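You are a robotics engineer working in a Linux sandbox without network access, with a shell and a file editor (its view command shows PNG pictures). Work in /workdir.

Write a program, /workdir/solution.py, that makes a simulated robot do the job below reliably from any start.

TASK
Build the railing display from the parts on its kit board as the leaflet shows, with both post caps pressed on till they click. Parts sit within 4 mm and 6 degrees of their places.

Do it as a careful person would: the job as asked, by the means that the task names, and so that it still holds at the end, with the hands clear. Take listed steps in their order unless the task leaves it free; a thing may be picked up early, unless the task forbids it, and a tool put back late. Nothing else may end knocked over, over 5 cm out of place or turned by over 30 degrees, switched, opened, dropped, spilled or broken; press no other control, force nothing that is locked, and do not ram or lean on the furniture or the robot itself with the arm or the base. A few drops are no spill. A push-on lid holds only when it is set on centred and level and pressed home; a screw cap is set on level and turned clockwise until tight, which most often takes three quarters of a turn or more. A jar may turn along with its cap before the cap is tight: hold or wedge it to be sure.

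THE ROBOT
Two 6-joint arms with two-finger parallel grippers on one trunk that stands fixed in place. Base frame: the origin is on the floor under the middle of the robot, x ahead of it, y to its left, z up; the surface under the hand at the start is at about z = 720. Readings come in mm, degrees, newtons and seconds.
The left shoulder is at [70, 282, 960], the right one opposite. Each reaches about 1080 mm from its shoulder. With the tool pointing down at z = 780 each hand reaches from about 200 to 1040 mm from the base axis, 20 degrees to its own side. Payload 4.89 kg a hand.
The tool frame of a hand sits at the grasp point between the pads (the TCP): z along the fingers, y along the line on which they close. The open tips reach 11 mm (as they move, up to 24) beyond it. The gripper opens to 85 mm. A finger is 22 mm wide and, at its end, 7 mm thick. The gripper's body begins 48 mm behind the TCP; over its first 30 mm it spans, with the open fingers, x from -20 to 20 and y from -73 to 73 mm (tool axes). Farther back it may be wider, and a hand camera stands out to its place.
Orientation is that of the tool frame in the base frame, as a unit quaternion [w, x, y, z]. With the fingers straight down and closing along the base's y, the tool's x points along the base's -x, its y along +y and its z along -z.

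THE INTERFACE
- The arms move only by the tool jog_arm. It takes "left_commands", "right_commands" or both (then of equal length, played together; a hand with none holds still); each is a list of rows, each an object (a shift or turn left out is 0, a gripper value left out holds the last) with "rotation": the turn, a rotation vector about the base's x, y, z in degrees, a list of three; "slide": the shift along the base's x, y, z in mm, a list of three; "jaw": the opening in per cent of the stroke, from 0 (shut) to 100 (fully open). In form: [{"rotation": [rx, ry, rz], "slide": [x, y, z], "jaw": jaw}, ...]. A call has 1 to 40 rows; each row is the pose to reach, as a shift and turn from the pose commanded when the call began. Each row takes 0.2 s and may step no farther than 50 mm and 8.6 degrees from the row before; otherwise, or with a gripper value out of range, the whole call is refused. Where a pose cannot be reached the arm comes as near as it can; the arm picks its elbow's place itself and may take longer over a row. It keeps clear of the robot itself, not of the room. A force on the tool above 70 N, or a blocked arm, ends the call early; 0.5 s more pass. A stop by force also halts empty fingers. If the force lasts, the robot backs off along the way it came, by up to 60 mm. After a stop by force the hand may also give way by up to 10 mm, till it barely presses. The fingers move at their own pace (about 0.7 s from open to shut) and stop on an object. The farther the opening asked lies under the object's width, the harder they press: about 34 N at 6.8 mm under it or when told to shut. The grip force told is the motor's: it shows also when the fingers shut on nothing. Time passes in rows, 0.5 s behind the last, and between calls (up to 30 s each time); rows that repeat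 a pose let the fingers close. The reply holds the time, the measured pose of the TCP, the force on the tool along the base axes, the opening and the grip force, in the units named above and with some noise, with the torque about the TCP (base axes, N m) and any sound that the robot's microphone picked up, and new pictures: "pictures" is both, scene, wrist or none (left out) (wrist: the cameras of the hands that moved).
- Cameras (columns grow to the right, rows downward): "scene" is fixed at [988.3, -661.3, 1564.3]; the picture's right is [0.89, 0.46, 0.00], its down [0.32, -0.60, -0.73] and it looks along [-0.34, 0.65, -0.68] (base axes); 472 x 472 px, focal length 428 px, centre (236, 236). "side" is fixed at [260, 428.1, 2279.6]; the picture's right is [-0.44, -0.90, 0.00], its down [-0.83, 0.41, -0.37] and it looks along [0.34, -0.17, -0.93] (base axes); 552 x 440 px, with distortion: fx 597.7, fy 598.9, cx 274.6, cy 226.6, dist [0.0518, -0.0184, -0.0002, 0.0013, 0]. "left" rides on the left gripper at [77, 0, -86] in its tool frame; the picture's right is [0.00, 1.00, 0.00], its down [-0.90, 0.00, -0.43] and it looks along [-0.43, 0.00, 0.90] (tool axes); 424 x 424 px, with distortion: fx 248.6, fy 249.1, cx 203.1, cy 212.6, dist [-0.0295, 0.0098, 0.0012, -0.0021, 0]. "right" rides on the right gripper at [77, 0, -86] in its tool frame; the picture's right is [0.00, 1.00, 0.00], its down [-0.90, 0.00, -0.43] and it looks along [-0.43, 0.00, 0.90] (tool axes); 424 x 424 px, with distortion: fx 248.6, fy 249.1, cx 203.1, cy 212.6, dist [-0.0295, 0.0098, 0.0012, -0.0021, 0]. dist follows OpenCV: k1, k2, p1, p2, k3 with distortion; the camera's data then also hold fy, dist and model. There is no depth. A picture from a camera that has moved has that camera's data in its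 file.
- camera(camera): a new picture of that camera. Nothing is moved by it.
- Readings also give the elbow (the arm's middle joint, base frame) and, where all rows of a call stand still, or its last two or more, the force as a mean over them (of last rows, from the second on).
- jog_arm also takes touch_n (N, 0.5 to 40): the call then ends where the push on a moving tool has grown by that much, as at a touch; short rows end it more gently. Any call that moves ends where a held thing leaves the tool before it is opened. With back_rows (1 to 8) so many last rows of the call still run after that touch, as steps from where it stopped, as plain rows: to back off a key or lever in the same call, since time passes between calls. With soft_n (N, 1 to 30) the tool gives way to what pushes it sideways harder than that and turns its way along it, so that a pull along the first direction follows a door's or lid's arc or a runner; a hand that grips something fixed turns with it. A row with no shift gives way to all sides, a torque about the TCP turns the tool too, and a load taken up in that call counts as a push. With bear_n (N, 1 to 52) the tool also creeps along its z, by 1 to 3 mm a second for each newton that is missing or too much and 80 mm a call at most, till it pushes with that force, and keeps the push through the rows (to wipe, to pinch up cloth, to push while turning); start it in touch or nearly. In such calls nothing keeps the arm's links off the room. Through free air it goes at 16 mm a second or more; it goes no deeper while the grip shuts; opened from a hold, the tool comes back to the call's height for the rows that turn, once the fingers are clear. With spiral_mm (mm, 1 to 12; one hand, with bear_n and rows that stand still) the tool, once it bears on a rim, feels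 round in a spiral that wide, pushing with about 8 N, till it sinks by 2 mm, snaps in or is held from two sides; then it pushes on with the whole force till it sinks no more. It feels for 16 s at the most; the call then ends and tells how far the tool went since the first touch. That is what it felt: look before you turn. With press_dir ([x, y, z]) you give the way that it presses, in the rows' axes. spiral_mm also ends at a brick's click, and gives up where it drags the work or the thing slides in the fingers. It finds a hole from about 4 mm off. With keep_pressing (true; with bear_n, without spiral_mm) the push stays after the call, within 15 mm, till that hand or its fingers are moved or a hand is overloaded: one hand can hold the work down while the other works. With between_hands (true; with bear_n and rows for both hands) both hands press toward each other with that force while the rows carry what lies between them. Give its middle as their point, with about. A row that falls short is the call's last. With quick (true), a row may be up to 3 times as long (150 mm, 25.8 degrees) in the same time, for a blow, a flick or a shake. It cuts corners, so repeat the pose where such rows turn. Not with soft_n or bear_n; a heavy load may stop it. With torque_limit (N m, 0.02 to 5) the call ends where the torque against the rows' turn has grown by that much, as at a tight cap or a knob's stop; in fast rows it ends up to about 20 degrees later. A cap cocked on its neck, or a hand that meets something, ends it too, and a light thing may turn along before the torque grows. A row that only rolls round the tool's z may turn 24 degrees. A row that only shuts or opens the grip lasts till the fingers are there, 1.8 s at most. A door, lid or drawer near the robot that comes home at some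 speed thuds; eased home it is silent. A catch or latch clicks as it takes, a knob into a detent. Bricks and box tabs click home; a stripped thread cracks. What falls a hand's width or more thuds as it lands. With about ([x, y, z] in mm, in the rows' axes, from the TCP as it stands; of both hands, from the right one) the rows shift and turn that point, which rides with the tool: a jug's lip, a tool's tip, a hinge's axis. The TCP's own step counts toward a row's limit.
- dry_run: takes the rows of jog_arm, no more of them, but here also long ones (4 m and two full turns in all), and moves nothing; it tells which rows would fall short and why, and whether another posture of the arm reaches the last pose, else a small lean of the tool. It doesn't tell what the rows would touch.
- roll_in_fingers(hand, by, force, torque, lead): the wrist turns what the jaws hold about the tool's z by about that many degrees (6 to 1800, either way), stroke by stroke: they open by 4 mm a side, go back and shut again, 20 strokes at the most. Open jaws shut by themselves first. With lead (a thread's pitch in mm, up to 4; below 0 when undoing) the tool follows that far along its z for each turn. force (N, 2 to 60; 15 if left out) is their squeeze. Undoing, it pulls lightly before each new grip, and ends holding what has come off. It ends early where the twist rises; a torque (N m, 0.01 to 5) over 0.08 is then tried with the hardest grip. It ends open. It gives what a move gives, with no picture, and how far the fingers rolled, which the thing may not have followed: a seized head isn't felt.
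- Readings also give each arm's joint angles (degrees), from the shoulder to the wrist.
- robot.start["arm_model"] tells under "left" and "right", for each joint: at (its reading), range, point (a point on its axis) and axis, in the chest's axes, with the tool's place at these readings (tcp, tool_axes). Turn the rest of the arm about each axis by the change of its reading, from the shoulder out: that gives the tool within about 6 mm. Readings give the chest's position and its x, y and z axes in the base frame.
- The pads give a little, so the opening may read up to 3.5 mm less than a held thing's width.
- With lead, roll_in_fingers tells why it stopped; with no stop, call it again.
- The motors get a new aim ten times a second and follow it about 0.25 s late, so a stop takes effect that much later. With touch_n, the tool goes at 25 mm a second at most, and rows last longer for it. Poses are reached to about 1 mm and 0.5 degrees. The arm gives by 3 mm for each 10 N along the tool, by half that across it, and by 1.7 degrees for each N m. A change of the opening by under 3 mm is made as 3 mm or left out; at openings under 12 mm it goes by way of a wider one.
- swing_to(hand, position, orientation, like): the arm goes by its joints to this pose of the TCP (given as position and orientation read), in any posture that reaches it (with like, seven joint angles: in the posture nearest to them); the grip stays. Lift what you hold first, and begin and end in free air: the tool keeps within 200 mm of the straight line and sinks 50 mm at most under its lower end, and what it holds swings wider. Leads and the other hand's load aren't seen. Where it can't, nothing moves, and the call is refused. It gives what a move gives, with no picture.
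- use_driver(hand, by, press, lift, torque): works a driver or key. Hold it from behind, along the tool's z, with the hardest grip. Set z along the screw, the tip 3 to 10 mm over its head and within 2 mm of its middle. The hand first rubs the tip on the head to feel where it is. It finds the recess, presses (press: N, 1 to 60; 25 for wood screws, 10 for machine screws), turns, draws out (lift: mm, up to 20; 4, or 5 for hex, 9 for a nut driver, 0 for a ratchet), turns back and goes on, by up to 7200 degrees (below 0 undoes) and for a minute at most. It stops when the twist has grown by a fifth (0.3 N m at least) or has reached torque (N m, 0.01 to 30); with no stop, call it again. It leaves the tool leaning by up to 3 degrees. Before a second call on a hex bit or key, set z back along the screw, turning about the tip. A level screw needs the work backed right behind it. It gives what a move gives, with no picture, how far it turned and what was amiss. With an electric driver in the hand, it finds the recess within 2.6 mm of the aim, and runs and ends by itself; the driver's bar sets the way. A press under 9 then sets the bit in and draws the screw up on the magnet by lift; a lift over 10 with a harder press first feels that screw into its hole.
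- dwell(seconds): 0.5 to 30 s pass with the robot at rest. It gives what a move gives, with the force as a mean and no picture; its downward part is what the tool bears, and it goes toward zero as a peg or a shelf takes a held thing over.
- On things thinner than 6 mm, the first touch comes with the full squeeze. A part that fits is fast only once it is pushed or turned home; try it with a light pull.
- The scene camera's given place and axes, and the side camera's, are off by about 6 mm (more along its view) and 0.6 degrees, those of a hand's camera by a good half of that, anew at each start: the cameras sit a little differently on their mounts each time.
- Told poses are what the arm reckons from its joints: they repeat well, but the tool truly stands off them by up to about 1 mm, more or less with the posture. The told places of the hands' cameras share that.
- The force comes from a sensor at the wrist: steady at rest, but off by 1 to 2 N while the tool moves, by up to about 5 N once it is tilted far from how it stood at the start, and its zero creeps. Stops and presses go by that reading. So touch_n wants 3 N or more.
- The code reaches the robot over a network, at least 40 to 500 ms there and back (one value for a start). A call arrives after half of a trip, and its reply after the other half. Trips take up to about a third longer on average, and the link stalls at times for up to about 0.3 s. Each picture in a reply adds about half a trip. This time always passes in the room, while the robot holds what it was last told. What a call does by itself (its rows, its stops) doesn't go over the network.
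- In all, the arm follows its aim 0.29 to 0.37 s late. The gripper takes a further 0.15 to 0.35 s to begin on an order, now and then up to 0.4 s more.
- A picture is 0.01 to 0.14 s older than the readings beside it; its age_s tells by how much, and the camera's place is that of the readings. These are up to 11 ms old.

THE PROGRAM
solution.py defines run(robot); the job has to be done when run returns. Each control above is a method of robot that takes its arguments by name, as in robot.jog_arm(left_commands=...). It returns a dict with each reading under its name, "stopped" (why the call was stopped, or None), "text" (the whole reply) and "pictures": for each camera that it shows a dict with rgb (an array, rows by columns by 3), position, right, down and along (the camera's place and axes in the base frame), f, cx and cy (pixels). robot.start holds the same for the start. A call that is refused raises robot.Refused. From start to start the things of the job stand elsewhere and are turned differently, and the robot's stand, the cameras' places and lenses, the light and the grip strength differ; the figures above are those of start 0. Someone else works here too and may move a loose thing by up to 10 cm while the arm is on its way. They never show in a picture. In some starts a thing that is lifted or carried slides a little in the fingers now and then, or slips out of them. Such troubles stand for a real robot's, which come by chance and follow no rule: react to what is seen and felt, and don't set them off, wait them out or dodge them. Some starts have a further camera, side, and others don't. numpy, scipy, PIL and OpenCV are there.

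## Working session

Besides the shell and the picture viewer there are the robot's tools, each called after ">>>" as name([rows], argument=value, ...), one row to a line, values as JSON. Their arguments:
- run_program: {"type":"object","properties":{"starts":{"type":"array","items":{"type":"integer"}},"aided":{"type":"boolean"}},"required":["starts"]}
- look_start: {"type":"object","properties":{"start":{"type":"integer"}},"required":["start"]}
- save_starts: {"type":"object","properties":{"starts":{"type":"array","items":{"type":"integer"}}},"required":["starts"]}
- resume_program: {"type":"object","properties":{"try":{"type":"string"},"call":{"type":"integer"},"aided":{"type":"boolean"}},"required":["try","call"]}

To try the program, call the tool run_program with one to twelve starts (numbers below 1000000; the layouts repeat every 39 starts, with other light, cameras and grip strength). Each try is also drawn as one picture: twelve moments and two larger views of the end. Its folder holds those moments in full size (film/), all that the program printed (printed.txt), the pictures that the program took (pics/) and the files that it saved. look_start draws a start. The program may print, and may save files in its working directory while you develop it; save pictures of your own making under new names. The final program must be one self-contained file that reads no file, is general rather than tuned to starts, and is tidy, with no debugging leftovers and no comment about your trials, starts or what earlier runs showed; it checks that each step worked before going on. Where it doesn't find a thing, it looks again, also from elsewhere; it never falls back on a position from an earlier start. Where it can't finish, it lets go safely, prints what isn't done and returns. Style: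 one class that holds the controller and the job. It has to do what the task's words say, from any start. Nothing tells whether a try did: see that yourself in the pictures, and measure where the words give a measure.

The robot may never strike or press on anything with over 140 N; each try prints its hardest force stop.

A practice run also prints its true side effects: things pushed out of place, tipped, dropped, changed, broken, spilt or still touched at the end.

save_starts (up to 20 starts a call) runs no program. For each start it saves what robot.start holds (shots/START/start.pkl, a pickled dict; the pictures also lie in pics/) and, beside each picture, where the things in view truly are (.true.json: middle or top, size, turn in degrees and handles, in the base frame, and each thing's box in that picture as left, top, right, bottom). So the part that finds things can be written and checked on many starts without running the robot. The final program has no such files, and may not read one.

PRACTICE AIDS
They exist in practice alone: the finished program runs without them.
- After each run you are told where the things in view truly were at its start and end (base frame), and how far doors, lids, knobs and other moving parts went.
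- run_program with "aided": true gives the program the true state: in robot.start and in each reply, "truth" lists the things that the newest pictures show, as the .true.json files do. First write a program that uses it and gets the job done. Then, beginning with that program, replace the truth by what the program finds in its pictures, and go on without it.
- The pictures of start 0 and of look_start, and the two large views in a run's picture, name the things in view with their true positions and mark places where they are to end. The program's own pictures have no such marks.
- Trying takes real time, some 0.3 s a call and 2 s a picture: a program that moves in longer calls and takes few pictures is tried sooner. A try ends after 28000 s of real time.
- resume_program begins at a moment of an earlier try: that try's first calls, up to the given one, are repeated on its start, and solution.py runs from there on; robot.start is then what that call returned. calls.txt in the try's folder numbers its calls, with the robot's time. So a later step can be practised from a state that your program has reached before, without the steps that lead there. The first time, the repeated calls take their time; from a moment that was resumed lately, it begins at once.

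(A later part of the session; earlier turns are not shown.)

```bash
cd /workdir && sed -n 1,470p solution.py
```

```text
"""Builds the railing display from the parts on its kit board.

The hand cameras are calibrated on the kit itself and every part is found by fitting the
edges of its model to the pictures.  A planner picks the hand, the grasp and, where one
grasp isn't enough, a place to set the part down.  Each part is measured again in the
fingers, lowered by touch while the other hand watches, and then checked in new pictures.

Lengths are in mm and angles in degrees.  A pose is a 4 x 4 matrix.  "Site" axes have their
origin under the middle of the display's base, x away from the robot and y along the base.
"""
from collections import Counter
from contextlib import suppress
from functools import lru_cache
from itertools import product, takewhile
from types import SimpleNamespace as Record

import cv2
import numpy as np
from scipy.sparse.csgraph import dijkstra
from scipy.spatial.transform import Rotation

# ---------------------------------------------------------------------------- poses

DOWN = np.diag([-1.0, 1.0, -1.0])
UP = np.array([0.0, 0.0, 1.0])
norm = np.linalg.norm


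def rot(axis, degrees):
    """Rotation matrices about the x, y or z axis."""
    angle = np.radians(np.asarray(degrees, float))
    i = "xyz".index(axis)
    j, k = (i + 1) % 3, (i + 2) % 3
    turn = np.zeros(angle.shape + (3, 3))
    turn[..., i, i] = 1
    turn[..., j, j] = turn[..., k, k] = np.cos(angle)
    turn[..., k, j] = np.sin(angle)
    turn[..., j, k] = -np.sin(angle)
    return turn


def pose(place=(0, 0, 0), turn=np.eye(3)):
    place, turn = np.asarray(place, float), np.asarray(turn, float)
    frame = np.zeros(np.broadcast_shapes(place.shape[:-1], turn.shape[:-2]) + (4, 4))
    frame[..., :3, :3], frame[..., :3, 3], frame[..., 3, 3] = turn, place, 1
    return frame


def inverse(frame):
    back = np.swapaxes(frame[..., :3, :3], -1, -2)
    return pose(-(back @ frame[..., :3, 3:])[..., 0], back)


def apply(frame, points):
    return np.asarray(points, float) @ frame[:3, :3].T + frame[:3, 3]


def unit(vectors):
    return vectors / (norm(vectors, axis=-1, keepdims=True) + 1e-12)


def nudge(frame, twist, pivot):
    """The pose after a turn about the pivot (twist[3:]) and a shift (twist[:3])."""
    turn = Rotation.from_rotvec(twist[3:], degrees=True).as_matrix()
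    return pose(pivot - turn @ pivot + twist[:3], turn) @ frame


def twist_between(start, end, point=(0, 0, 0)):
    """How a point that rides on a pose shifts, and how the pose turns, from start to end."""
    turn = Rotation.from_matrix(end[:3, :3] @ start[:3, :3].T).as_rotvec(degrees=True)
    return np.r_[apply(end, point) - apply(start, point), turn]


def straight(start, end, step):
    """Poses on the straight way to the end, at most step mm and 6 degrees apart."""
    twist = twist_between(start, end)
    count = int(max(norm(twist[:3]) / step, norm(twist[3:]) / 6)) + 1
    return np.array([nudge(start, twist * (i + 1) / count, start[:3, 3]) for i in range(count)])


def angle_between(a, b):
    return np.degrees(np.arccos(np.clip(np.sum(unit(a) * unit(b), -1), -1, 1)))


# ---------------------------------------------------------------------------- solids
# A solid is a box with rounded edges, kept as one row of 16 numbers:
# its axes (9), its middle (3), its half sizes (3) and the radius that is added all round.


def solid(middle, half, turn=np.eye(3), radius=0.0):
    middle, turn = np.asarray(middle, float), np.asarray(turn, float)
    row = np.zeros(np.broadcast_shapes(middle.shape[:-1], turn.shape[:-2]) + (16,))
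    row[..., :9] = turn.reshape(turn.shape[:-2] + (9,))
    row[..., 9:12], row[..., 12:15], row[..., 15] = middle, half, radius
    return row


def block(low, high):
    return solid(np.add(low, high) / 2, np.abs(np.subtract(high, low)) / 2)


def capsule(start, end, radius):
    axis = unit(end - start)
    side = unit(np.cross(axis, [0.31, 0.53, 0.79]))
    half = norm(end - start, axis=-1, keepdims=True) / 2 * UP
    return solid((start + end) / 2, half, np.stack([side, np.cross(axis, side), axis], -1), radius)


def unpack(solids):
    axes = solids[..., :9].reshape(solids.shape[:-1] + (3, 3))
    return axes, solids[..., 9:12], solids[..., 12:15], solids[..., 15]


def placed(frames, solids):
    """The solids moved to one pose, or to each of many."""
    axes, middle, half, radius = unpack(solids)
    turn = frames[..., None, :3, :3]
    middle = (turn @ middle[..., None])[..., 0] + frames[..., None, :3, 3]
    return solid(middle, half, turn @ axes, radius)


def padded(solids, room):
    return solids + room * np.eye(16)[15]


def separation(first, second):
    """Gaps between pairs of solids along their best separating axis; negative on overlap."""
    axes_a, middle_a, a, radius_a = unpack(first)
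    axes_b, middle_b, b, radius_b = unpack(second)
    turn = np.swapaxes(axes_a, 1, 2) @ axes_b
    size = np.abs(turn)
    shift = np.einsum("nij,ni->nj", axes_a, middle_b - middle_a)
    faces_a = np.abs(shift) - a - np.einsum("nij,nj->ni", size, b)
    faces_b = np.abs(np.einsum("nij,ni->nj", turn, shift)) - b - np.einsum("nij,ni->nj", size, a)
    i, j = [1, 2, 0], [2, 0, 1]
    across = (np.abs(shift[:, j, None] * turn[:, i] - shift[:, i, None] * turn[:, j])
              - a[:, i, None] * size[:, j] - a[:, j, None] * size[:, i]
              - b[:, None, i] * size[:, :, j] - b[:, None, j] * size[:, :, i])
    length = np.sqrt(np.maximum(1 - turn ** 2, 1e-9))
    edges = np.where(length > 0.03, across / length, -np.inf).max((1, 2))
    return np.maximum(np.maximum(faces_a.max(1), faces_b.max(1)), edges) - radius_a - radius_b


def bounds(solids):
    axes, middle, half, radius = unpack(solids)
    reach = (np.abs(axes) @ half[..., None])[..., 0] + radius[..., None]
    return middle - reach, middle + reach


def gaps(bodies, obstacles, limit=40.0):
    """For poses x solids: how far each solid is from the nearest obstacle, up to the limit."""
    flat = bodies.reshape(-1, 16)
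    result = np.full(len(flat), limit)
    if len(flat) and len(obstacles):
        (low, high), (their_low, their_high) = bounds(flat), bounds(obstacles)
        near = np.ones((len(flat), len(obstacles)), bool)
        for k in range(3):
            near &= low[:, None, k] < their_high[:, k] + limit
            near &= high[:, None, k] > their_low[:, k] - limit
        rows, columns = np.nonzero(near)
        for start in range(0, len(rows), 20000):
            i, j = rows[start:start + 20000], columns[start:start + 20000]
            np.minimum.at(result, i, separation(flat[i], obstacles[j]))
    return result.reshape(bodies.shape[:-1])


def hidden(points, eye, solids, inset=0.3):
    """Which points have a solid between them and the eye."""
    if not len(points):
        return np.zeros(0, bool)
    axes, middle, half, radius = unpack(solids)
    half = half + 0.9 * radius[:, None] - inset
    centre = points.mean(0)
    sight = capsule(eye, centre, norm(points - centre, axis=1).max())
    near = separation(np.broadcast_to(sight, solids.shape), solid(middle, half, axes)) < 0
    axes, middle, half = axes[near], middle[near], half[near, None]
    start = (points - middle[:, None]) @ axes
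    way = (eye - points) @ axes + 1e-9
    first, second = (-half - start) / way, (half - start) / way
    enter = np.maximum(np.minimum(first, second).max(2), 0)
    leave = np.minimum(np.maximum(first, second).min(2), 0.95)
    return (enter < leave).any(0)


# ---------------------------------------------------------------------------- the robot

HANDS = ("left", "right")
OTHER = {"left": "right", "right": "left"}
MIRROR = {"left": np.diag([1.0, -1.0, 1.0, 1.0]), "right": np.eye(4)}
SHOULDER = np.array([60.0, -420.0, 960.0])
UPPER_ARM, FOREARM, SIDE_STEP, WRIST, TOOL = 425.0, 392.0, 134.0, 100.0, 242.0
JOINT_LOW = np.array([-120.0, -50.0, 16.0, -55.0, 22.0, -170.0])
JOINT_HIGH = np.array([120.0, 100.0, 150.0, 260.0, 158.0, 170.0])
CAMERA_PLACE, CAMERA_SLANT = np.array([77.0, 0.0, -86.0]), 25.5
STROKE = 85.0


def arm_points(joints):
    """Shoulder, elbow, three wrist points and the tool's turn for the right arm's joints."""
    swing, lift, elbow, nod, tilt, roll = np.moveaxis(np.asarray(joints, float), -1, 0)
    plane, pitch = rot("z", swing), lift + elbow - nod
    shoulder = SHOULDER + 0 * plane[..., 0]
    middle = shoulder + UPPER_ARM * (plane @ rot("y", lift))[..., 2]
    first = middle + FOREARM * (plane @ rot("y", lift + elbow))[..., 2]
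    second = first + SIDE_STEP * plane[..., 1]
    wrist = plane @ rot("y", pitch)
    turn = wrist @ rot("x", 90 - tilt) @ DOWN @ rot("z", roll)
    return shoulder, middle, first, second, second + WRIST * wrist[..., 0], turn


def tool_pose(hand, joints):
    *_, wrist, turn = arm_points(joints)
    return MIRROR[hand] @ pose(wrist + TOOL * turn[..., 2], turn) @ MIRROR[hand]


def solve_arm(hand, tools):
    """Joint angles for tool poses, and by how many degrees they stay inside their limits."""
    tools = MIRROR[hand] @ tools @ MIRROR[hand]
    x, y, z = np.moveaxis(tools[..., :3, 3] - TOOL * tools[..., :3, 2] - SHOULDER, -1, 0)
    radius = np.maximum(np.hypot(x, y), SIDE_STEP)
    swing = np.arctan2(y, x) - np.arcsin(SIDE_STEP / radius)
    turn = rot("z", -np.degrees(swing)) @ tools[..., :3, :3] @ DOWN
    pitch = np.arctan2(turn[..., 0, 2], turn[..., 2, 2])
    tilt = np.arccos(np.clip(-turn[..., 1, 2], -1, 1))
    roll = -np.arctan2(turn[..., 1, 0], turn[..., 1, 1])
    out = np.sqrt(radius ** 2 - SIDE_STEP ** 2) - WRIST * np.cos(pitch)
    up = z + WRIST * np.sin(pitch)
    bend = (out ** 2 + up ** 2 - UPPER_ARM ** 2 - FOREARM ** 2) / (2 * UPPER_ARM * FOREARM)
    elbow = np.arccos(np.clip(bend, -1, 1))
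    lift = np.arctan2(out, up) - np.arctan2(FOREARM * np.sin(elbow), UPPER_ARM + FOREARM * np.cos(elbow))
    joints = np.degrees(np.stack([swing, lift, elbow, lift + elbow - pitch, tilt, roll], -1))
    return joints, joint_room(joints)


def joint_room(joints):
    return np.minimum(joints - JOINT_LOW, JOINT_HIGH - joints).min(-1)


def fingertip(opening):
    """How far the tips reach beyond the TCP: they swing forward as they close."""
    return np.sqrt(57.15 ** 2 - (opening / 2 - 5) ** 2) - 32.1


def gripper_solids(narrow, wide):
    """Two fingers that sweep between two openings, then their links, the palm and the camera."""
    tip, rear = fingertip(narrow), fingertip(wide)
    fingers, links = [], []
    for side in (1, -1):
        inner, outer = side * narrow / 2, side * wide / 2
        fingers.append(block((-11, inner, rear - 38), (11, outer + side * 13, tip)))
        for start, end, width, thickness in (
                ((side * 12.7, -76), (outer + side * 8, rear - 41), 19.5, 7),
                ((side * 61, -64 - wide / 4), (outer + side * 21, rear - 43), 14, 10)):
            along = np.r_[0, np.subtract(end, start)]
            links.append(solid(np.r_[0, np.add(start, end) / 2], (width, thickness, norm(along) / 2 + 4),
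                               rot("x", -np.degrees(np.arctan2(along[1], along[2])))))
    body = [block((-19, -42, -102), (19, 42, -48)), block((-56, -20, -120), (-30, 20, -81)),
            solid((82.5, 0, -98), (14, 15, 13), rot("y", -CAMERA_SLANT)),
            solid((55, 0, -115), (20, 6, 5), rot("y", -CAMERA_SLANT)),
            solid((0, 0, -200), (0, 0, 68), radius=41)]
    return np.array(fingers + links + body)


def link_solids(hand, joints):
    """Capsules round the wrist, the forearm, the elbow and the upper arm."""
    shoulder, elbow, first, second, third, _ = (
        point * np.diag(MIRROR[hand])[:3] for point in arm_points(joints))
    side, ahead = unit(second - first), unit(third - second)
    return np.stack([capsule(second - 25 * ahead, third, 46), capsule(first - 25 * side, second, 50),
                     capsule(elbow, first, 43), capsule(elbow + 15 * side, elbow + 138 * side, 60),
                     capsule(shoulder + 138 * side, elbow + 138 * side, 65)], -2)


# ---------------------------------------------------------------------------- the kit


def ring(half_x, half_y, z, centre=(0, 0)):
    return np.array([(centre[0] + i * half_x, centre[1] + j * half_y, z)
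                     for i, j in ((1, -1), (1, 1), (-1, 1), (-1, -1))], float)


def circle(radius, z, centre=(0, 0), count=20):
    return rot("z", np.arange(count) * 360 / count)[:, :, 0] * radius + (*centre, z)


def loft(rings, colour, spacing=6.0):
    """Sample points on the edges of a surface that is stretched over rings.

    The first and the last ring only close the surface.  Each sample holds its place, its
    edge's direction, the ways across both faces that meet there, whether the edge shows
    only as an outline, and its colour.
    """
    samples = []
    count = len(rings[0])

    def edge(start, end, one, other, smooth):
        pieces = int(np.clip(round(norm(end - start) / spacing), 1, 24))
        for share in (np.arange(pieces) + 0.5) / pieces:
            samples.append(np.r_[start + share * (end - start), unit(end - start), one, other, smooth, colour])

    for k, i in product(range(1, len(rings) - 1), range(count)):
        here, above, below, j = rings[k], rings[k + 1], rings[k - 1], (i + 1) % count
        middle = here[i] + here[j]
        edge(here[i], here[j], (above[i] + above[j] - middle) / 2, (below[i] + below[j] - middle) / 2, False)
        if k < len(rings) - 2 and abs(above[i, 2] - here[i, 2]) > 3:
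            edge(above[i], here[i], here[j] - here[i], here[i - 1] - here[i], count > 4)
    return np.array(samples)


def stack(levels, colour, centre=(0, 0), outline=ring, spacing=6.0):
    """The edges of a closed body from its cross sections (half sizes, then height)."""
    rings = [outline(*level, centre) for level in levels]
    lid = [np.roll(rings[k], len(rings[k]) // 2, 0) for k in (0, -1)]
    return loft([lid[0], *rings, lid[1]], colour, spacing)


def tube(outer, inner, height, colour):
    rings = [ring(inner, inner, 0), ring(outer, outer, 0), ring(outer, outer, height), ring(inner, inner, height)]
    walls = [placed(pose(turn=rot("z", turn)), block((inner, -outer, 0), (outer, outer, height))[None])[0]
             for turn in (0, 90, 180, 270)]
    return loft(rings + rings[:2], colour), walls


def hole(radius, wall, z, depth, colour, centre=(0, 0)):
    levels = (radius + wall, z), (radius, z), (radius, z - depth)
    return loft([circle(*level, centre) for level in levels], colour)


def turns(count, flip_height=None):
    """Poses that map a body onto itself: turns about z and, if given a height, end over end."""
    spins = pose(turn=rot("z", np.arange(count) * 360 / count))
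    if flip_height is None:
        return spins
    return np.concatenate([spins, spins @ pose((0, 0, flip_height), rot("x", 180))])


def shape(name, colour, size, edges, solids, symmetry, shade=None, **more):
    """A model.  Its origin is under its middle; shade stands in for solids in sight tests."""
    edges = np.concatenate(edges)
    return Record(name=name, colour=colour, size=np.array(size, float), middle=np.array([0, 0, size[2] / 2]),
                  points=edges[:, :3], tangents=edges[:, 3:6], across=edges[:, 6:12].reshape(-1, 2, 3),
                  smooth=edges[:, 12] > 0, colours=edges[:, 13].astype(int), solids=np.array(solids),
                  shade=np.array(solids if shade is None else shade), symmetry=symmetry, **more)


WHITE, BLACK, CEDAR, SILVER, WALNUT, PINE = range(6)
PLATE, POST_TOP, POST_Y, HOLE_PITCH = 28.0, 138.0, 170.0, 47.0
BOARD_THICKNESS, BOARD_MIDDLE, BOARD_HALF = 11.0, np.array([-45.0, 0.0]), np.array([155.0, 500.0])
RACK_MIDDLE = np.array([-55.0, -370.0])
HOLES = HOLE_PITCH * np.arange(-2, 3)


def base_shape():
    """The plate with its pin and two posts, together with the kit board and the balusters' rack."""
    edges = [stack([(70, 220, 0), (70, 220, PLATE)], WALNUT),
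             stack([(4.9, PLATE), (4.9, PLATE + 10), (2.8, PLATE + 14)], SILVER, outline=circle)[::2]]
    solids = [block((-70, -220, 0), (70, 220, PLATE)), block((-4, -4, PLATE), (4, 4, PLATE + 14))]
    shade = solids[:1]
    for y in (POST_Y, -POST_Y):
        edges.append(stack([(24.3, 24.3, PLATE), (24.3, 24.3, POST_TOP - 4), (20.3, 20.3, POST_TOP)], SILVER, (0, y)))
        solids.append(block((-24.3, y - 24.3, PLATE), (24.3, y + 24.3, POST_TOP)))
        shade.append(block((-24.3, y - 24.3, PLATE), (24.3, y + 24.3, POST_TOP - 4)))
    board = stack([(*BOARD_HALF, -BOARD_THICKNESS), (*BOARD_HALF, 0)], PINE, BOARD_MIDDLE)
    fixed = [block((*BOARD_MIDDLE - BOARD_HALF, -BOARD_THICKNESS), (*BOARD_MIDDLE + BOARD_HALF, 0)),
             block((*RACK_MIDDLE - (19, 118), 0), (*RACK_MIDDLE + (19, 118), 30))]
    return shape("base", WALNUT, (140, 440, PLATE), edges + [board], solids + fixed, turns(1), shade + fixed)


def collar_shape():
    edges, walls = tube(37, 29.7, 18, WHITE)
    return shape("collar", WHITE, (74, 74, 18), [edges], walls, turns(4))


def sleeve_shape():
    """A square tube with two rail brackets on the side that faces +x."""
    edges, walls = tube(28, 25, 220, WHITE)
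    edges, brackets = [edges], []
    for z in (41, 171):
        for y, half, height in ((0, 15.8, 4), (17.8, 2, 18), (-17.8, 2, 18)):
            edges.append(stack([(9, half, z), (9, half, z + height)], BLACK, (37, y), spacing=4))
            brackets.append(block((28, y - half, z), (46, y + half, z + height)))
    return shape("sleeve", WHITE, (56, 56, 220), edges, walls + brackets, turns(1))


def support_shape():
    rings = [circle(5.5, 0), circle(11.8, 0), circle(11.8, 45), circle(5.5, 45)]
    edges = loft(rings + rings[:2], WHITE, 4)
    edges = edges[(edges[:, 12] == 0) | (norm(edges[:, :2], axis=1) > 6)]
    return shape("support", WHITE, (23.6, 23.6, 45), [edges], [block((-11, -11, 0), (11, 11, 45))],
                 turns(24, 45), [block((-8, -8, 0), (8, 8, 45))])


def rail_shape(name, colour, height, through):
    """A bar with five holes, which are blind or go through."""
    edges = [stack([(140.5, 15, 0), (140.5, 15, height)], colour)]
    holes = np.concatenate([hole(8.6, 6, height, 20, colour, (x, 0)) for x in HOLES])
    edges.append(holes)
    if through:
        under = holes.copy()
        under[:, :12] *= np.tile([1, -1, -1], 4)
        under[:, 2] += height
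        edges.append(under)
    return shape(name, colour, (281, 30, height), edges, [block((-140.5, -15, 0), (140.5, 15, height))], turns(2))


def baluster_shape():
    edges = stack([(6.3, 0), (7.7, 3), (7.7, 143), (6.3, 146)], BLACK, outline=circle)
    from_middle = np.abs(edges[:, 2] - 73)
    edges = edges[(edges[:, 12] > 0) & (from_middle < 70) | (from_middle > 72.9)]
    return shape("baluster", BLACK, (15.6, 15.6, 146), [edges], [block((-7.5, -7.5, 0), (7.5, 7.5, 146))],
                 turns(24, 146), [block((-4.5, -4.5, 0), (4.5, 4.5, 146))])


def hand_rail_shape():
    """A slab with two flanges that straddle the guide rail."""
    edges = [stack([(140.5, 24, 12), (140.5, 24, 23), (137.5, 21, 26)], CEDAR)]
    solids = [block((-140.5, -24, 12), (140.5, 24, 26))]
    for y in (19.9, -19.9):
        flange = stack([(119, 4.1, 0), (119, 4.1, 12)], CEDAR, (0, y))
        edges.append(flange[flange[:, 2] < 11.9])
        solids.append(block((-119, y - 4.1, 0), (119, y + 4.1, 12)))
    slab = edges[0]
    slab[:, 12] = slab[:, 2] > 24
    edges[0] = slab[(slab[:, 2] > 22) | (np.abs(slab[:, 0]) > 119)]
    shade = [block((-140.5, -24, 12), (140.5, 24, 23)), *solids[1:]]
    return shape("hand rail", CEDAR, (281, 48, 26), edges, solids, turns(2), shade)


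def cap_shape():
    edges = stack([(21, 21, 0), (24.4, 24.4, 4), (24.4, 24.4, 10), (30, 30, 10), (30, 30, 20.5), (16, 16, 34)],
                  BLACK, spacing=5)
    core = [block((-30, -30, 10), (30, 30, 20.5)), block((-24.4, -24.4, 4), (24.4, 24.4, 10))]
    return shape("cap", BLACK, (60, 60, 34), [edges], core + [block((-22, -22, 0), (22, 22, 34))], turns(4),
                 core + [block((-16, -16, 0), (16, 16, 34))])


def leaflet_shape():
    """The sheet on its stand, in axes along the sheet."""
    solids = [block((0, -210, low), (depth, 210, 310)) for low, depth in ((-2, 8), (60, 40), (150, 90))]
    return shape("leaflet", WHITE, (1, 420, 308), [stack([(0.3, 210, 0), (0.3, 210, 308)], WHITE)], solids, turns(1))


BASE, COLLAR, SLEEVE, SUPPORT = base_shape(), collar_shape(), sleeve_shape(), support_shape()
BOTTOM_RAIL, GUIDE_RAIL = rail_shape("bottom rail", WHITE, 30, False), rail_shape("guide rail", SILVER, 22, True)
BALUSTER, HAND_RAIL, CAP, LEAFLET = baluster_shape(), hand_rail_shape(), cap_shape(), leaflet_shape()
POSTS = BASE.shade[1:3]

# The furniture round the kit, in site axes.
TABLE_LOW, TABLE_HIGH = np.array([-230.0, -615.0]), np.array([327.0, 617.0])
ROOM = np.array([
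    block((*TABLE_LOW, -700), (*TABLE_HIGH, -BOARD_THICKNESS)),
    block((338, -1500, -700), (500, 1000, 1500)),                  # wall behind
    block((-1500, 668, -700), (500, 900, 1500)),                   # wall on the left
    block((-1500, 640, -700), (-35, 900, 1500)),                   # door
    block((-286, -1500, -700), (327, -633, 151)),                  # workbench
    block((-372, -850, 100), (-245, -680, 280)),                   # the vice's jaws and handle,
    block((-245, -810, 100), (-155, -710, 235)),                   # its anvil
    block((-245, -850, 100), (-145, -670, 175))])                  # and its foot


# ---------------------------------------------------------------------------- pictures

TABLE_Z = 720.0
PINE_TINT = np.array([4.8, 0.23, 0.40])
OPPONENTS = np.array([[0.33, 0.34, 0.33], [0.8, 0.0, -0.8], [0.5, -1.0, 0.5]], np.float32)
COARSE_TO_FINE, FINE = (9, 6, 4, 3, 2, 2), (4, 3, 2, 2)

# Standard deviations of a pose before it is fitted: three shifts, then three turns.
LOOSE = np.array([15, 15, 8, 12, 12, 12.0])
RESTING = np.array([10, 10, 0.3, 0.05, 0.05, 10.0])
```

```bash
cd /workdir && sed -n 470,990p solution.py
```

```text
RESTING = np.array([10, 10, 0.3, 0.05, 0.05, 10.0])
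NEARLY = np.array([0.8, 0.8, 0.6, 0.1, 0.1, 0.2])
ARM_ERROR = np.array([0.7, 0.7, 0.5, 0.06, 0.06, 0.06])
MOUNT_ERROR = np.array([4, 4, 4, 0.5, 0.5, 0.5])


def make_thing(model, frame):
    return Record(shape=model, pose=frame, holder=None, seated=False, handy=False, way_out=None, moves=0, tries=0,
                  support=0.0, tint=0.0, seen=0.0)


def make_view(picture, hand, mount, robot):
    """A picture with its camera, the mount's correction and the robot's solids at that time."""
    left, _, right = np.linalg.svd(np.array([picture["right"], picture["down"], picture["along"]]).T)
    rgb = picture["rgb"].astype(np.float32)
    logs = np.log(cv2.GaussianBlur(rgb, (0, 0), 0.9) + 2)
    return Record(
        hand=hand, mount=mount, robot=robot, told=pose(picture["position"], left @ right), drift=np.eye(4),
        focus=np.array([picture["f"], picture.get("fy", picture["f"])]),
        centre=np.array([picture["cx"], picture["cy"]]), lens=np.array(picture.get("dist", np.zeros(5))),
        size=np.array(rgb.shape[1::-1]), shades=cv2.GaussianBlur(255 * (rgb / 255) ** 0.8 @ OPPONENTS.T, (0, 0), 0.6),
        tints=np.dstack([logs[..., 1], logs[..., 0] - logs[..., 1], logs[..., 1] - logs[..., 2]]),
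        pine=PINE_TINT, classes=None)


def camera_pose(view):
    return view.drift @ view.told @ view.mount.pose


def bearings(views):
    return [view.told[:3, 2] for view in views]


def project(view, camera, points):
    """Pixels of points, and whether they fall inside the picture."""
    local = (points - camera[:3, 3]) @ camera[:3, :3]
    depth = np.maximum(local[..., 2], 5)
    x, y = local[..., 0] / depth, local[..., 1] / depth
    square = np.minimum(x * x + y * y, 2.5)
    k1, k2, p1, p2, k3 = view.lens
    bulge = 1 + square * (k1 + square * (k2 + square * k3))
    pixels = np.stack([x * bulge + 2 * p1 * x * y + p2 * (square + 2 * x * x),
                       y * bulge + 2 * p2 * x * y + p1 * (square + 2 * y * y)], -1) * view.focus + view.centre
    return pixels, (depth > 20) & (pixels > 4).all(-1) & (pixels < view.size - 5).all(-1)


def sample(image, pixels, method=cv2.INTER_LINEAR):
    pixels = pixels.astype(np.float32)
    return cv2.remap(image, pixels[..., 0], pixels[..., 1], method, borderMode=cv2.BORDER_REPLICATE)


def balance(view, site, scenery, fallback):
    """Takes the kit board's colour in this picture as the reference for all other colours."""
    grid = np.array(list(product(np.linspace(-0.9, 0.9, 14), np.linspace(-0.97, 0.97, 40))))
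    points = apply(site, np.c_[BOARD_MIDDLE + BOARD_HALF * grid, np.ones(len(grid))])
    camera = camera_pose(view)
    pixels, inside = project(view, camera, points)
    inside[inside] = ~hidden(points[inside], camera[:3, 3], np.concatenate([scenery, view.robot]))
    view.pine, view.classes = fallback, None
    if inside.sum() >= 25:
        view.pine = np.median(sample(view.tints, pixels[None, inside])[0], 0)


def colour_classes(view):
    """How well each pixel goes with each of the kit's colours, from 0 to 1."""
    if view.classes is None:
        light, red, yellow = np.moveaxis((view.tints - view.pine).astype(np.float32), -1, 0)

        def ramp(value, no, yes):
            return np.clip((value - no) / (yes - no), 0, 1)

        grey = ramp(red, 0.2, 0.1) * ramp(light, -1.2, -0.8)
        view.classes = [
            grey * ramp(yellow + 0.45 * red, -0.05, -0.17),
            ramp(light, -0.6, -1.0) * ramp(red - 0.3 * yellow, 0.38, 0.22),
            ramp(red + yellow, 0.35, 0.55) * ramp(red, 0.15, 0.28) * ramp(yellow, 0.0, 0.12),
            grey * ramp(yellow + 0.45 * red, -0.02, -0.12),
            ramp(red, 0.0, 0.1) * ramp(red, 0.42, 0.3) * ramp(yellow, -0.2, -0.08) * ramp(yellow, 0.35, 0.22)
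            * ramp(light, -0.1, -0.3) * ramp(light, -1.3, -1.0),
            ramp(np.hypot(red, yellow), 0.22, 0.1) * ramp(light, -0.8, -0.4)]
    return view.classes


def class_at(view, colours, pixels):
    """For rows of pixels, how well each row goes with the colour that is expected of it."""
    values = np.zeros(pixels.shape[:2], np.float32)
    for colour in np.unique(colours):
        values[colours == colour] = sample(colour_classes(view)[colour], pixels[colours == colour])
    return values


# ---------------------------------------------------------------------------- fitting models


def visible_edges(view, thing, scenery):
    """The edge samples of a thing that this view shows, with their weights and outward sides."""
    model, camera = thing.shape, camera_pose(view)
    local = inverse(thing.pose) @ camera
    shown = project(view, local, model.points)[1]
    sight = local[:3, 3] - model.points
    distance = norm(sight, axis=1)
    normal = unit(np.cross(sight, model.tangents))
    widths = np.einsum("nij,nj->ni", model.across, normal) * (1, -1) * (view.focus[0] / distance)[:, None]
    facing = widths > 0
    outline = facing[:, 0] != facing[:, 1]
    shown &= np.where(model.smooth, outline, facing.any(1))
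    shown &= np.abs(np.sum(sight * model.tangents, 1)) < 0.96 * distance
    index = np.nonzero(shown)[0]
    solids = np.concatenate([placed(thing.pose, model.shade), scenery, view.robot])
    index = index[~hidden(apply(thing.pose, model.points[index]), camera[:3, 3], solids)]
    narrowest = np.where(facing, widths, np.inf).min(1)
    weight = np.where(model.smooth, 1.0, np.clip(narrowest / 3, 0.15, 1)) * np.where(outline, 1.0, 0.6)
    inward = np.where(facing[:, :1], normal, -normal)
    return Record(index=index, weight=weight[index], outline=outline[index], inward=inward[index])


def match_edges(view, thing, edges, reach):
    """Looks across each model edge for the picture's edge, up to reach pixels away."""
    model = thing.shape
    local = inverse(thing.pose) @ camera_pose(view)
    points = model.points[edges.index]
    pixels = project(view, local, points)[0]
    along = unit(project(view, local, points + 0.3 * model.tangents[edges.index])[0] - pixels)
    normal = along[:, ::-1] * (1, -1)
    normal *= np.sign(np.sum(normal * (project(view, local, points + 0.3 * edges.inward)[0] - pixels), 1))[:, None]
    steps = np.arange(-2 * reach - 4, 2 * reach + 5) / 2
    line = pixels[:, None] + normal[:, None] * steps[:, None]
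    profile = sum(sample(view.shades, line + k * along[:, None], cv2.INTER_CUBIC) for k in (-1.5, 0, 1.5)) / 3
    slope = norm(profile[:, 4:-2] - profile[:, 2:-4], axis=2)
    tint = class_at(view, model.colours[edges.index], line)
    inner, outer = tint[:, 8:], tint[:, :-8]
    likely = 0.5 + inner * np.where(edges.outline[:, None], 1.3 - outer, 0.5)
    middle, steps = slope[:, 1:-1], steps[4:-4]
    peak = (middle >= slope[:, :-2]) & (middle > slope[:, 2:]) & (middle > 2)
    merit = peak * np.sqrt(np.minimum(middle, 30)) * likely * np.exp(-0.5 * (steps / (0.6 * reach)) ** 2)
    rows, best = np.arange(len(points)), merit.argmax(1)
    before, top, after = slope[rows, best], slope[rows, best + 1], slope[rows, best + 2]
    offset = steps[best] + np.clip(0.25 * (before - after) / np.minimum(before - 2 * top + after, -1e-6), -0.3, 0.3)
    strength = np.where(peak[rows, best], np.minimum(top / 9, 1), 0)
    return Record(points=points, normal=normal, target=pixels + normal * offset[:, None], offset=offset,
                  weight=edges.weight * strength, tint=inner[:, 2 * reach])


def edge_equations(view, thing, match):
    """Misses in pixels, the points, and how each miss changes as its point moves."""
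    camera = camera_pose(view)
    points = apply(thing.pose, match.points)
    local = (points - camera[:3, 3]) @ camera[:3, :3]
    pull = match.normal * view.focus / local[:, 2:]
    pull = np.c_[pull, -np.sum(pull * local[:, :2], 1) / local[:, 2]] @ camera[:3, :3].T
    return np.sum((project(view, camera, points)[0] - match.target) * match.normal, 1), points, pull


def unknown(owner, field, sigma, pivot, axes=np.eye(3)):
    """A pose to be fitted, with how far it may be from its present value along the given axes."""
    start = getattr(owner, field)
    scale = np.kron(np.eye(2), axes.T) / sigma[:, None]
    return Record(owner=owner, field=field, start=start, pivot=np.asarray(pivot, float), belief=scale.T @ scale)


def free_pose(thing, sigma, axes=np.eye(3), pivot=None):
    """A thing's pose as an unknown; a round part keeps its turn about its own axis."""
    item = unknown(thing, "pose", sigma, thing.shape.middle if pivot is None else pivot, axes)
    if thing.shape.name in ("support", "baluster"):
        item.belief[3:, 3:] += 100 * np.outer(thing.pose[:3, 2], thing.pose[:3, 2])
    return item


def fit(views, things, unknowns, others, reaches=COARSE_TO_FINE):
    """Adjusts poses of things, drifts of views and camera mounts till models and pictures agree.

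    The other things only hide what is behind them.  Leaves on each thing how well it fits.
    """
    slot = {id(item.owner): 6 * i for i, item in enumerate(unknowns)}
    pairs = []
    for level, reach in enumerate(reaches):
        if level in (0, len(reaches) - 3):
            pairs = edge_pairs(views, things, others)
        matches = [match_edges(view, thing, edges, reach) for view, thing, edges in pairs]
        for _ in range(2):
            matrix, vector = np.zeros((6 * len(unknowns),) * 2), np.zeros(6 * len(unknowns))
            pivots = [apply(getattr(item.owner, item.field), item.pivot) for item in unknowns]
            for i, item in enumerate(unknowns):
                part = slice(6 * i, 6 * i + 6)
                matrix[part, part] = item.belief
                vector[part] = item.belief @ twist_between(item.start, getattr(item.owner, item.field), item.pivot)
            for (view, thing, _), match in zip(pairs, matches):
                miss, points, pull = edge_equations(view, thing, match)
                told = view.drift @ view.told
                movers = [(thing, points, pull), (view, points, -pull),
                          (view.mount, apply(inverse(told), points), -pull @ told[:3, :3])]
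                columns, slopes = [], []
                for owner, where, way in movers:
                    if id(owner) in slot:
                        first = slot[id(owner)]
                        columns += range(first, first + 6)
                        slopes += [way, np.radians(np.cross(where - pivots[first // 6], way))]
                if columns:
                    slopes = np.hstack(slopes)
                    weighted = slopes.T * (match.weight / (1 + (miss / (0.22 * reach)) ** 2))
                    matrix[np.ix_(columns, columns)] += weighted @ slopes
                    vector[columns] += weighted @ miss
            step = -np.linalg.solve(matrix, vector).reshape(-1, 6)
            for item, twist, pivot in zip(unknowns, step, pivots):
                setattr(item.owner, item.field, nudge(getattr(item.owner, item.field), twist, pivot))
    judge(pairs, things)


def solids_of(things, field="solids"):
    return np.concatenate([np.zeros((0, 16))] + [placed(thing.pose, getattr(thing.shape, field)) for thing in things])


def edge_pairs(views, things, others):
    """Each view with each thing that it shows, and the edges shown."""
    pairs = []
    for thing in things:
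        scenery = solids_of([other for other in [*things, *others] if other is not thing], "shade")
        for view in views:
            edges = visible_edges(view, thing, scenery)
            if len(edges.index) >= 6:
                pairs.append((view, thing, edges))
    return pairs


def judge(pairs, things, slack=0.8):
    """Notes on each thing how much of it was seen, and how well edges and colours bear it out."""
    for thing in things:
        totals = np.zeros(3)
        for view, owner, edges in pairs:
            if owner is thing:
                match = match_edges(view, thing, edges, max(2, int(2 * slack)))
                totals += (edges.weight.sum(), match.weight @ np.exp(-0.5 * (match.offset / slack) ** 2),
                           edges.weight @ match.tint)
        thing.seen, (thing.support, thing.tint) = totals[0], totals[1:] / (totals[0] + 5)


def merit(thing):
    """How well a fit is borne out by edges and colour together, from 0 to 1."""
    return thing.support * min(1.0, 0.4 + thing.tint)


def likeliest(rivals, lead=0.0):
    """Of rival fits, the one with the most edges that are borne out nearly as well as the best one's.

    Fits that show few edges set no standard.  The first one starts with a lead, and in doubt a
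    part is taken to be the right way up.
    """
    most = max(rival.seen * merit(rival) for rival in rivals)
    par = 0.72 * max(merit(rival) for rival in rivals if rival.seen * merit(rival) >= 0.5 * most)
    scores = [(merit(rival) - par + 0.01 * rival.pose[2, 2]) * rival.seen for rival in rivals]
    scores[0] += lead
    return rivals[np.argmax(scores)]


# ---------------------------------------------------------------------------- finding the parts

CELL, LAYER, MARGIN = 4.0, 6.0, 64
LEVELS = (PLATE, 0.0, -BOARD_THICKNESS)
TRUSTED, CLEAR = 0.47, 0.6      # merits from which a fit is believed, and is beyond doubt
MODELS = {model.name: model for model in
          (BASE, COLLAR, SLEEVE, SUPPORT, BOTTOM_RAIL, GUIDE_RAIL, BALUSTER, HAND_RAIL, CAP, LEAFLET)}


def pixel_weights(view, site, known):
    """Maps of the pixels that no known thing fills, and of those with only table or board behind."""
    camera = camera_pose(view)
    eye = camera[:3, 3]
    pixels = np.stack(np.meshgrid(*(np.arange(2, size, 4) for size in view.size)), -1)
    rays = np.dstack([(pixels - view.centre) / view.focus, np.ones(pixels.shape[:2])]) @ camera[:3, :3].T
    rays = (rays / np.maximum(-rays[..., 2:], 0.2)).reshape(-1, 3)
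    ground = eye + rays * (eye[2] - site[2, 3] - 4)
    table = apply(inverse(site), ground + rays * (4 + BOARD_THICKNESS))[:, :2]
    plain = ((table > TABLE_LOW) & (table < TABLE_HIGH)).all(1) & ~hidden(ground, eye, placed(site, ROOM))
    clear = ~hidden(ground, eye, np.concatenate([known, view.robot]), -2.5)
    return [cv2.resize(mask.reshape(pixels.shape[:2]).astype(np.float32), tuple(view.size)) for mask in (clear, plain)]


def flat_grid(low, high):
    xs, ys = np.arange(low[0], high[0], CELL), np.arange(low[1], high[1], CELL)
    return np.stack([*np.meshgrid(xs, ys, indexing="ij"), np.zeros((len(xs), len(ys)))], -1)


def ground_level(places):
    """The height of the base's plate, the board or the table under places in site axes."""
    return np.select([(np.abs(places[..., :2]) < BASE.size[:2] / 2).all(-1),
                      (np.abs(places[..., :2] - BOARD_MIDDLE) < BOARD_HALF).all(-1)], LEVELS[:2], LEVELS[2])


def colour_volume(views, weights, site, grid, colour):
    """A function that tells, for a layer above a flat grid, how surely the colour fills each cell."""
    images = [np.dstack([colour_classes(view)[colour] * clear * (0.4 + 0.6 * plain), clear])
              for view, (clear, plain) in zip(views, weights)]

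    @lru_cache(maxsize=None)
    def layer(number):
        total = np.zeros(grid.shape[:2] + (2,), np.float32)
        for view, image in zip(views, images):
            pixels, inside = project(view, inverse(site) @ camera_pose(view), grid + number * LAYER * UP)
            total += sample(image, pixels) * inside[..., None]
        return np.pad(total[..., 0] / (total[..., 1] + 0.3), MARGIN)

    return layer


def resting(model, turn, level):
    """The pose with that turn, the middle over the origin and the lowest point at that level."""
    x, y, _ = turn @ model.middle
    return pose((-x, -y, level - (model.points[model.colours == model.colour] @ turn.T)[:, 2].min()), turn)


def stances(model, tilted):
    """Groups of ways in which a part may stand or lie flat, or else lean, as far as its outline tells them apart."""
    def headings(first, last, step):
        return rot("z", np.arange(first, last, step))

    if not tilted:
        lying = rot("x", 90)
        return {"base": [headings(-45, 46, 5)],
                "collar": [headings(0, 90, 10), headings(0, 180, 15) @ lying],
                "cap": [headings(0, 90, 15), headings(0, 180, 20) @ lying],
                "support": [[np.eye(3)], headings(0, 180, 20) @ lying],
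                "baluster": [[np.eye(3)], headings(0, 180, 5) @ lying],
                "sleeve": [headings(0, 90, 15), headings(0, 180, 5) @ lying]
                }.get(model.name, [headings(0, 180, 3), headings(0, 180, 3) @ lying])
    upright = rot("y", 90 * (model.size[0] > 100))
    spins = headings(0, 90, 90 if len(model.symmetry) > 4 else 30 if model is SLEEVE else 45)
    step = {"sleeve": 11, "baluster": 6}.get(model.name, 7 if model.size[0] > 100 else 22)
    return [[heading @ rot("x", lean) @ spin @ upright for spin in spins
             for heading in headings(0, 360, 360 / round(360 * np.sin(np.radians(lean)) / step))]
            for lean in np.arange(step if upright[0, 0] > 0.5 else 27, 89, step)]


def thinned(points, count):
    """So many of the points, spread evenly."""
    chosen, distance = [], np.full(len(points), np.inf)
    for _ in range(min(count, len(points))):
        chosen.append(distance.argmax())
        distance = np.minimum(distance, norm(points - points[chosen[-1]], axis=1))
    return points[chosen]


@lru_cache(maxsize=None)
def templates(name, tilted):
    """For each stance of a part: the cells that it fills, and cells just beside it."""
    model = MODELS[name]
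    own = model.colours == model.colour
    skin = np.concatenate([(model.points[own, None] + model.across[own] * share).reshape(-1, 3)
                           for share in (0.1, 0.3, 0.5)])
    body = thinned(skin, 130)
    ways = rot("z", np.arange(0, 360, 45))[:, :, 0]
    groups = []
    for group in stances(model, tilted):
        groups.append([])
        for turn in group:
            stance = resting(model, turn, 0)
            inside = apply(stance, body)
            beside = (inside[:, None] + 11 * ways).reshape(-1, 3)
            beside = beside[gaps(solid(beside, (0, 0, 0)), placed(stance, model.solids), 10) > 7]
            cells = [np.round(points / (CELL, CELL, LAYER)).astype(int) for points in (inside, thinned(beside, 110))]
            groups[-1].append((stance, *cells))
    return groups


def coarse_search(layer, grid, site, model, count, tilted=False):
    """The likeliest poses of a part in each group of stances, from the colour alone."""
    rows, columns = grid.shape[:2]
    ground = ground_level(grid) * (model is not BASE)

    def mean(cells, level):
        total = np.zeros((rows, columns), np.float32)
        for i, j, k in cells + (MARGIN, MARGIN, round(level / LAYER)):
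            total += layer(k)[i:i + rows, j:j + columns]
        return total / len(cells)

    found = []
    for group in templates(model.name, tilted):
        best, which = np.zeros((rows, columns), np.float32), np.zeros((rows, columns), int)
        for (number, (_, inside, beside)), level in product(enumerate(group), np.unique(ground)):
            score = (mean(inside, level) - 0.7 * mean(beside, level)) * (ground == level)
            which[score > best] = number
            best = np.maximum(best, score)
        for _ in range(count):
            cell = np.unravel_index(best.argmax(), best.shape)
            stance = group[which[cell]][0]
            if best[cell] > 0.08:
                found.append(site @ pose(grid[cell] + ground[cell] * UP) @ stance)
            best[(np.abs((grid - grid[cell]) @ stance[:3, :3]) < np.maximum(0.35 * model.size, 20)).all(2)] = 0
    return found


def look_alikes(model):
    """Poses, relative to a fitted one, in which the part has much the same outline."""
    if model is SLEEVE:
        return turns(4, model.size[2])
    rolls = {"bottom rail": [0, 90, 180, 270], "hand rail": [0, 180], "guide rail": [0, 90],
             "cap": [0, 180]}.get(model.name, [0])
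    return pose(model.middle, rot("x", rolls)) @ pose(-model.middle)


def middle_of(thing):
    return apply(thing.pose, thing.shape.middle)


def best_fit(views, model, frames, others, sigma=LOOSE, reaches=COARSE_TO_FINE):
    """Fits a model from each of several poses and gives the one that the pictures bear out best."""
    rivals = [make_thing(model, frame) for frame in frames]
    for rival in rivals:
        fit(views, [rival], [free_pose(rival, sigma)], others, reaches)
    return likeliest(rivals)


def settled(views, thing, site, others):
    """A part that was found nearly flat on the board or the table, put exactly flat on it."""
    local = inverse(site) @ thing.pose
    axis = np.abs(local[2, :3]).argmax()
    normal = local[:3, axis] * np.sign(local[2, axis])
    x, y, _ = apply(local, thing.shape.middle)
    turn = Rotation.from_rotvec(np.cross(normal, UP)).as_matrix() @ local[:3, :3]
    lowest = apply(local, thing.shape.points)[:, 2].min()
    level = min(LEVELS, key=lambda height: abs(height - lowest))
    if angle_between(normal, UP) > 5 or abs(level - lowest) > 5:
        return thing
    frame = site @ pose((x, y, 0)) @ resting(thing.shape, turn, level)
    flat = best_fit(views, thing.shape, [frame], others, RESTING, FINE)
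    return flat if flat.support > 0.93 * thing.support else thing


def refined(views, thing, site, others):
    """The best of the poses next to a fitted one: shifted or rolled a little, then its look-alikes."""
    model = thing.shape
    axis = model.size.argmax() if model.size.max() > 100 else 2
    twists = [*np.outer((0, -14, 14), np.eye(6)[axis]), *np.outer((-20, 20), np.eye(6)[3 + axis])]
    changes = np.array([nudge(np.eye(4), twist, model.middle) for twist in twists])
    for _ in range(2):
        if thing.support < 0.75:
            thing = best_fit(views, model, thing.pose @ changes, others)
    thing = best_fit(views, model, thing.pose @ look_alikes(model), others, LOOSE, FINE)
    return settled(views, thing, site, others)


def clash(thing, site, others):
    """How far a part, as fitted, reaches into other things; negative where it floats clear of all."""
    if any(norm(middle_of(other) - middle_of(thing)) < 0.5 * np.median(thing.shape.size) for other in others):
        return np.inf
    return -gaps(placed(thing.pose, thing.shape.solids), np.concatenate([placed(site, ROOM), solids_of(others)])).min()


def candidates(model, count, views, weights, site, grid, others, tilted):
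    """Fitted poses for a part that is neither inside other things nor in the air."""
    layer = colour_volume(views, weights, site, grid, model.colour)
    rough = [frame for frame in coarse_search(layer, grid, site, model, count + 2, tilted)
             if clash(make_thing(model, frame), site, others) < 25]
    fits, found, distinct = [best_fit(views, model, [frame], others) for frame in rough], [], []
    for thing in sorted(fits, key=merit, reverse=True)[:8 * count]:
        if len(distinct) < count and merit(thing) > 0.12 and clash(thing, site, others + distinct) < 20:
            thing = refined(views, thing, site, others + distinct)
            if merit(thing) > TRUSTED and abs(clash(thing, site, others + distinct)) < 6 and thing.seen > 30:
                found.append(thing)
                if merit(thing) > CLEAR:
                    distinct.append(thing)
    return found


def search(models, views, site, others, low=TABLE_LOW - 20, high=TABLE_HIGH, least=TRUSTED):
    """Looks for a list of parts in a stretch of the table, for clear and flat ones first; what is found is masked."""
    wanted, found, grid = Counter(model.name for model in models), [], flat_grid(low, high)

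    @lru_cache(maxsize=None)
    def rivals(tilted, masked):
        known = others + found[:masked]
        solids = np.concatenate([placed(site, POSTS), solids_of(known[1:], "shade")])
        weights = [pixel_weights(view, site, solids) for view in views]
        return [thing for name, count in (+wanted).items()
                for thing in candidates(MODELS[name], count, views, weights, site, grid, known, tilted)]

    for demand, tilted in ((0.65, False), (CLEAR, False), (CLEAR, True), (0.53, False), (0.53, True), (TRUSTED, False)):
        if demand < least or not +wanted:
            break
        for thing in sorted(rivals(tilted, len(found)), key=merit, reverse=True):
            if wanted[thing.shape.name] and merit(thing) > demand and clash(thing, site, others + found) < 6:
                wanted[thing.shape.name] -= 1
                found.append(thing)
    return found


def search_leaflet(views, site, others):
    """The leaflet, which leans back on its stand somewhere behind the board."""
    frames = [site @ pose((x, y, -7), rot("y", 30)) for x in (135, 170) for y in range(-400, 460, 20)]
    leaflet = best_fit(views, LEAFLET, frames, others, np.array([12, 12, 1, 0.1, 1, 4]))
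    return [leaflet] if merit(leaflet) > TRUSTED and leaflet.seen > 30 else []


def search_base(views):
    """The display's base: its dark plate gives the rough place, which is then shifted and turned."""
    def fitted(frame):
        base = make_thing(BASE, frame)
        drifts = [unknown(view, "drift", MOUNT_ERROR, view.told[:3, 3]) for view in views]
        fit(views, [base], [free_pose(base, RESTING * (4, 4, 4, 1, 1, 1)), *drifts], [], (14, 12, 9, 6, 4, 3, 3))
        for item in drifts:
            item.owner.drift = item.start
        return base

    level = pose((0, 0, TABLE_Z + BOARD_THICKNESS))
    weights = [(pixel_weights(view, level, view.robot)[0], 1.0) for view in views]
    grid = flat_grid((450, -500), (1250, 900))
    rough = coarse_search(colour_volume(views, weights, level, grid, WALNUT), grid, level, BASE, 4)
    best = max(map(fitted, rough), key=merit, default=make_thing(BASE, level))
    shifts, spins = pose(np.outer(np.arange(-125, 126, 25), (0, 1, 0))), pose(turn=rot("z", np.arange(-15, 16, 3)))
    for changes in (shifts, spins, shifts, spins):
        if best.support < 0.66:
            best = max(map(fitted, best.pose @ changes), key=merit)
    return best


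# ---------------------------------------------------------------------------- planning

# The room that fingers, finger links, palm, camera, wrist and arm links must have.
CLOSE_MARGINS = np.array([1.8] * 2 + [3] * 4 + [4, 4, 6, 6, 8] + [12] * 5)
TRAVEL_MARGINS = np.array([14] * 11 + [18] * 5)
BACK_OFF, FINGER_PLAY = 70.0, 12.0
```

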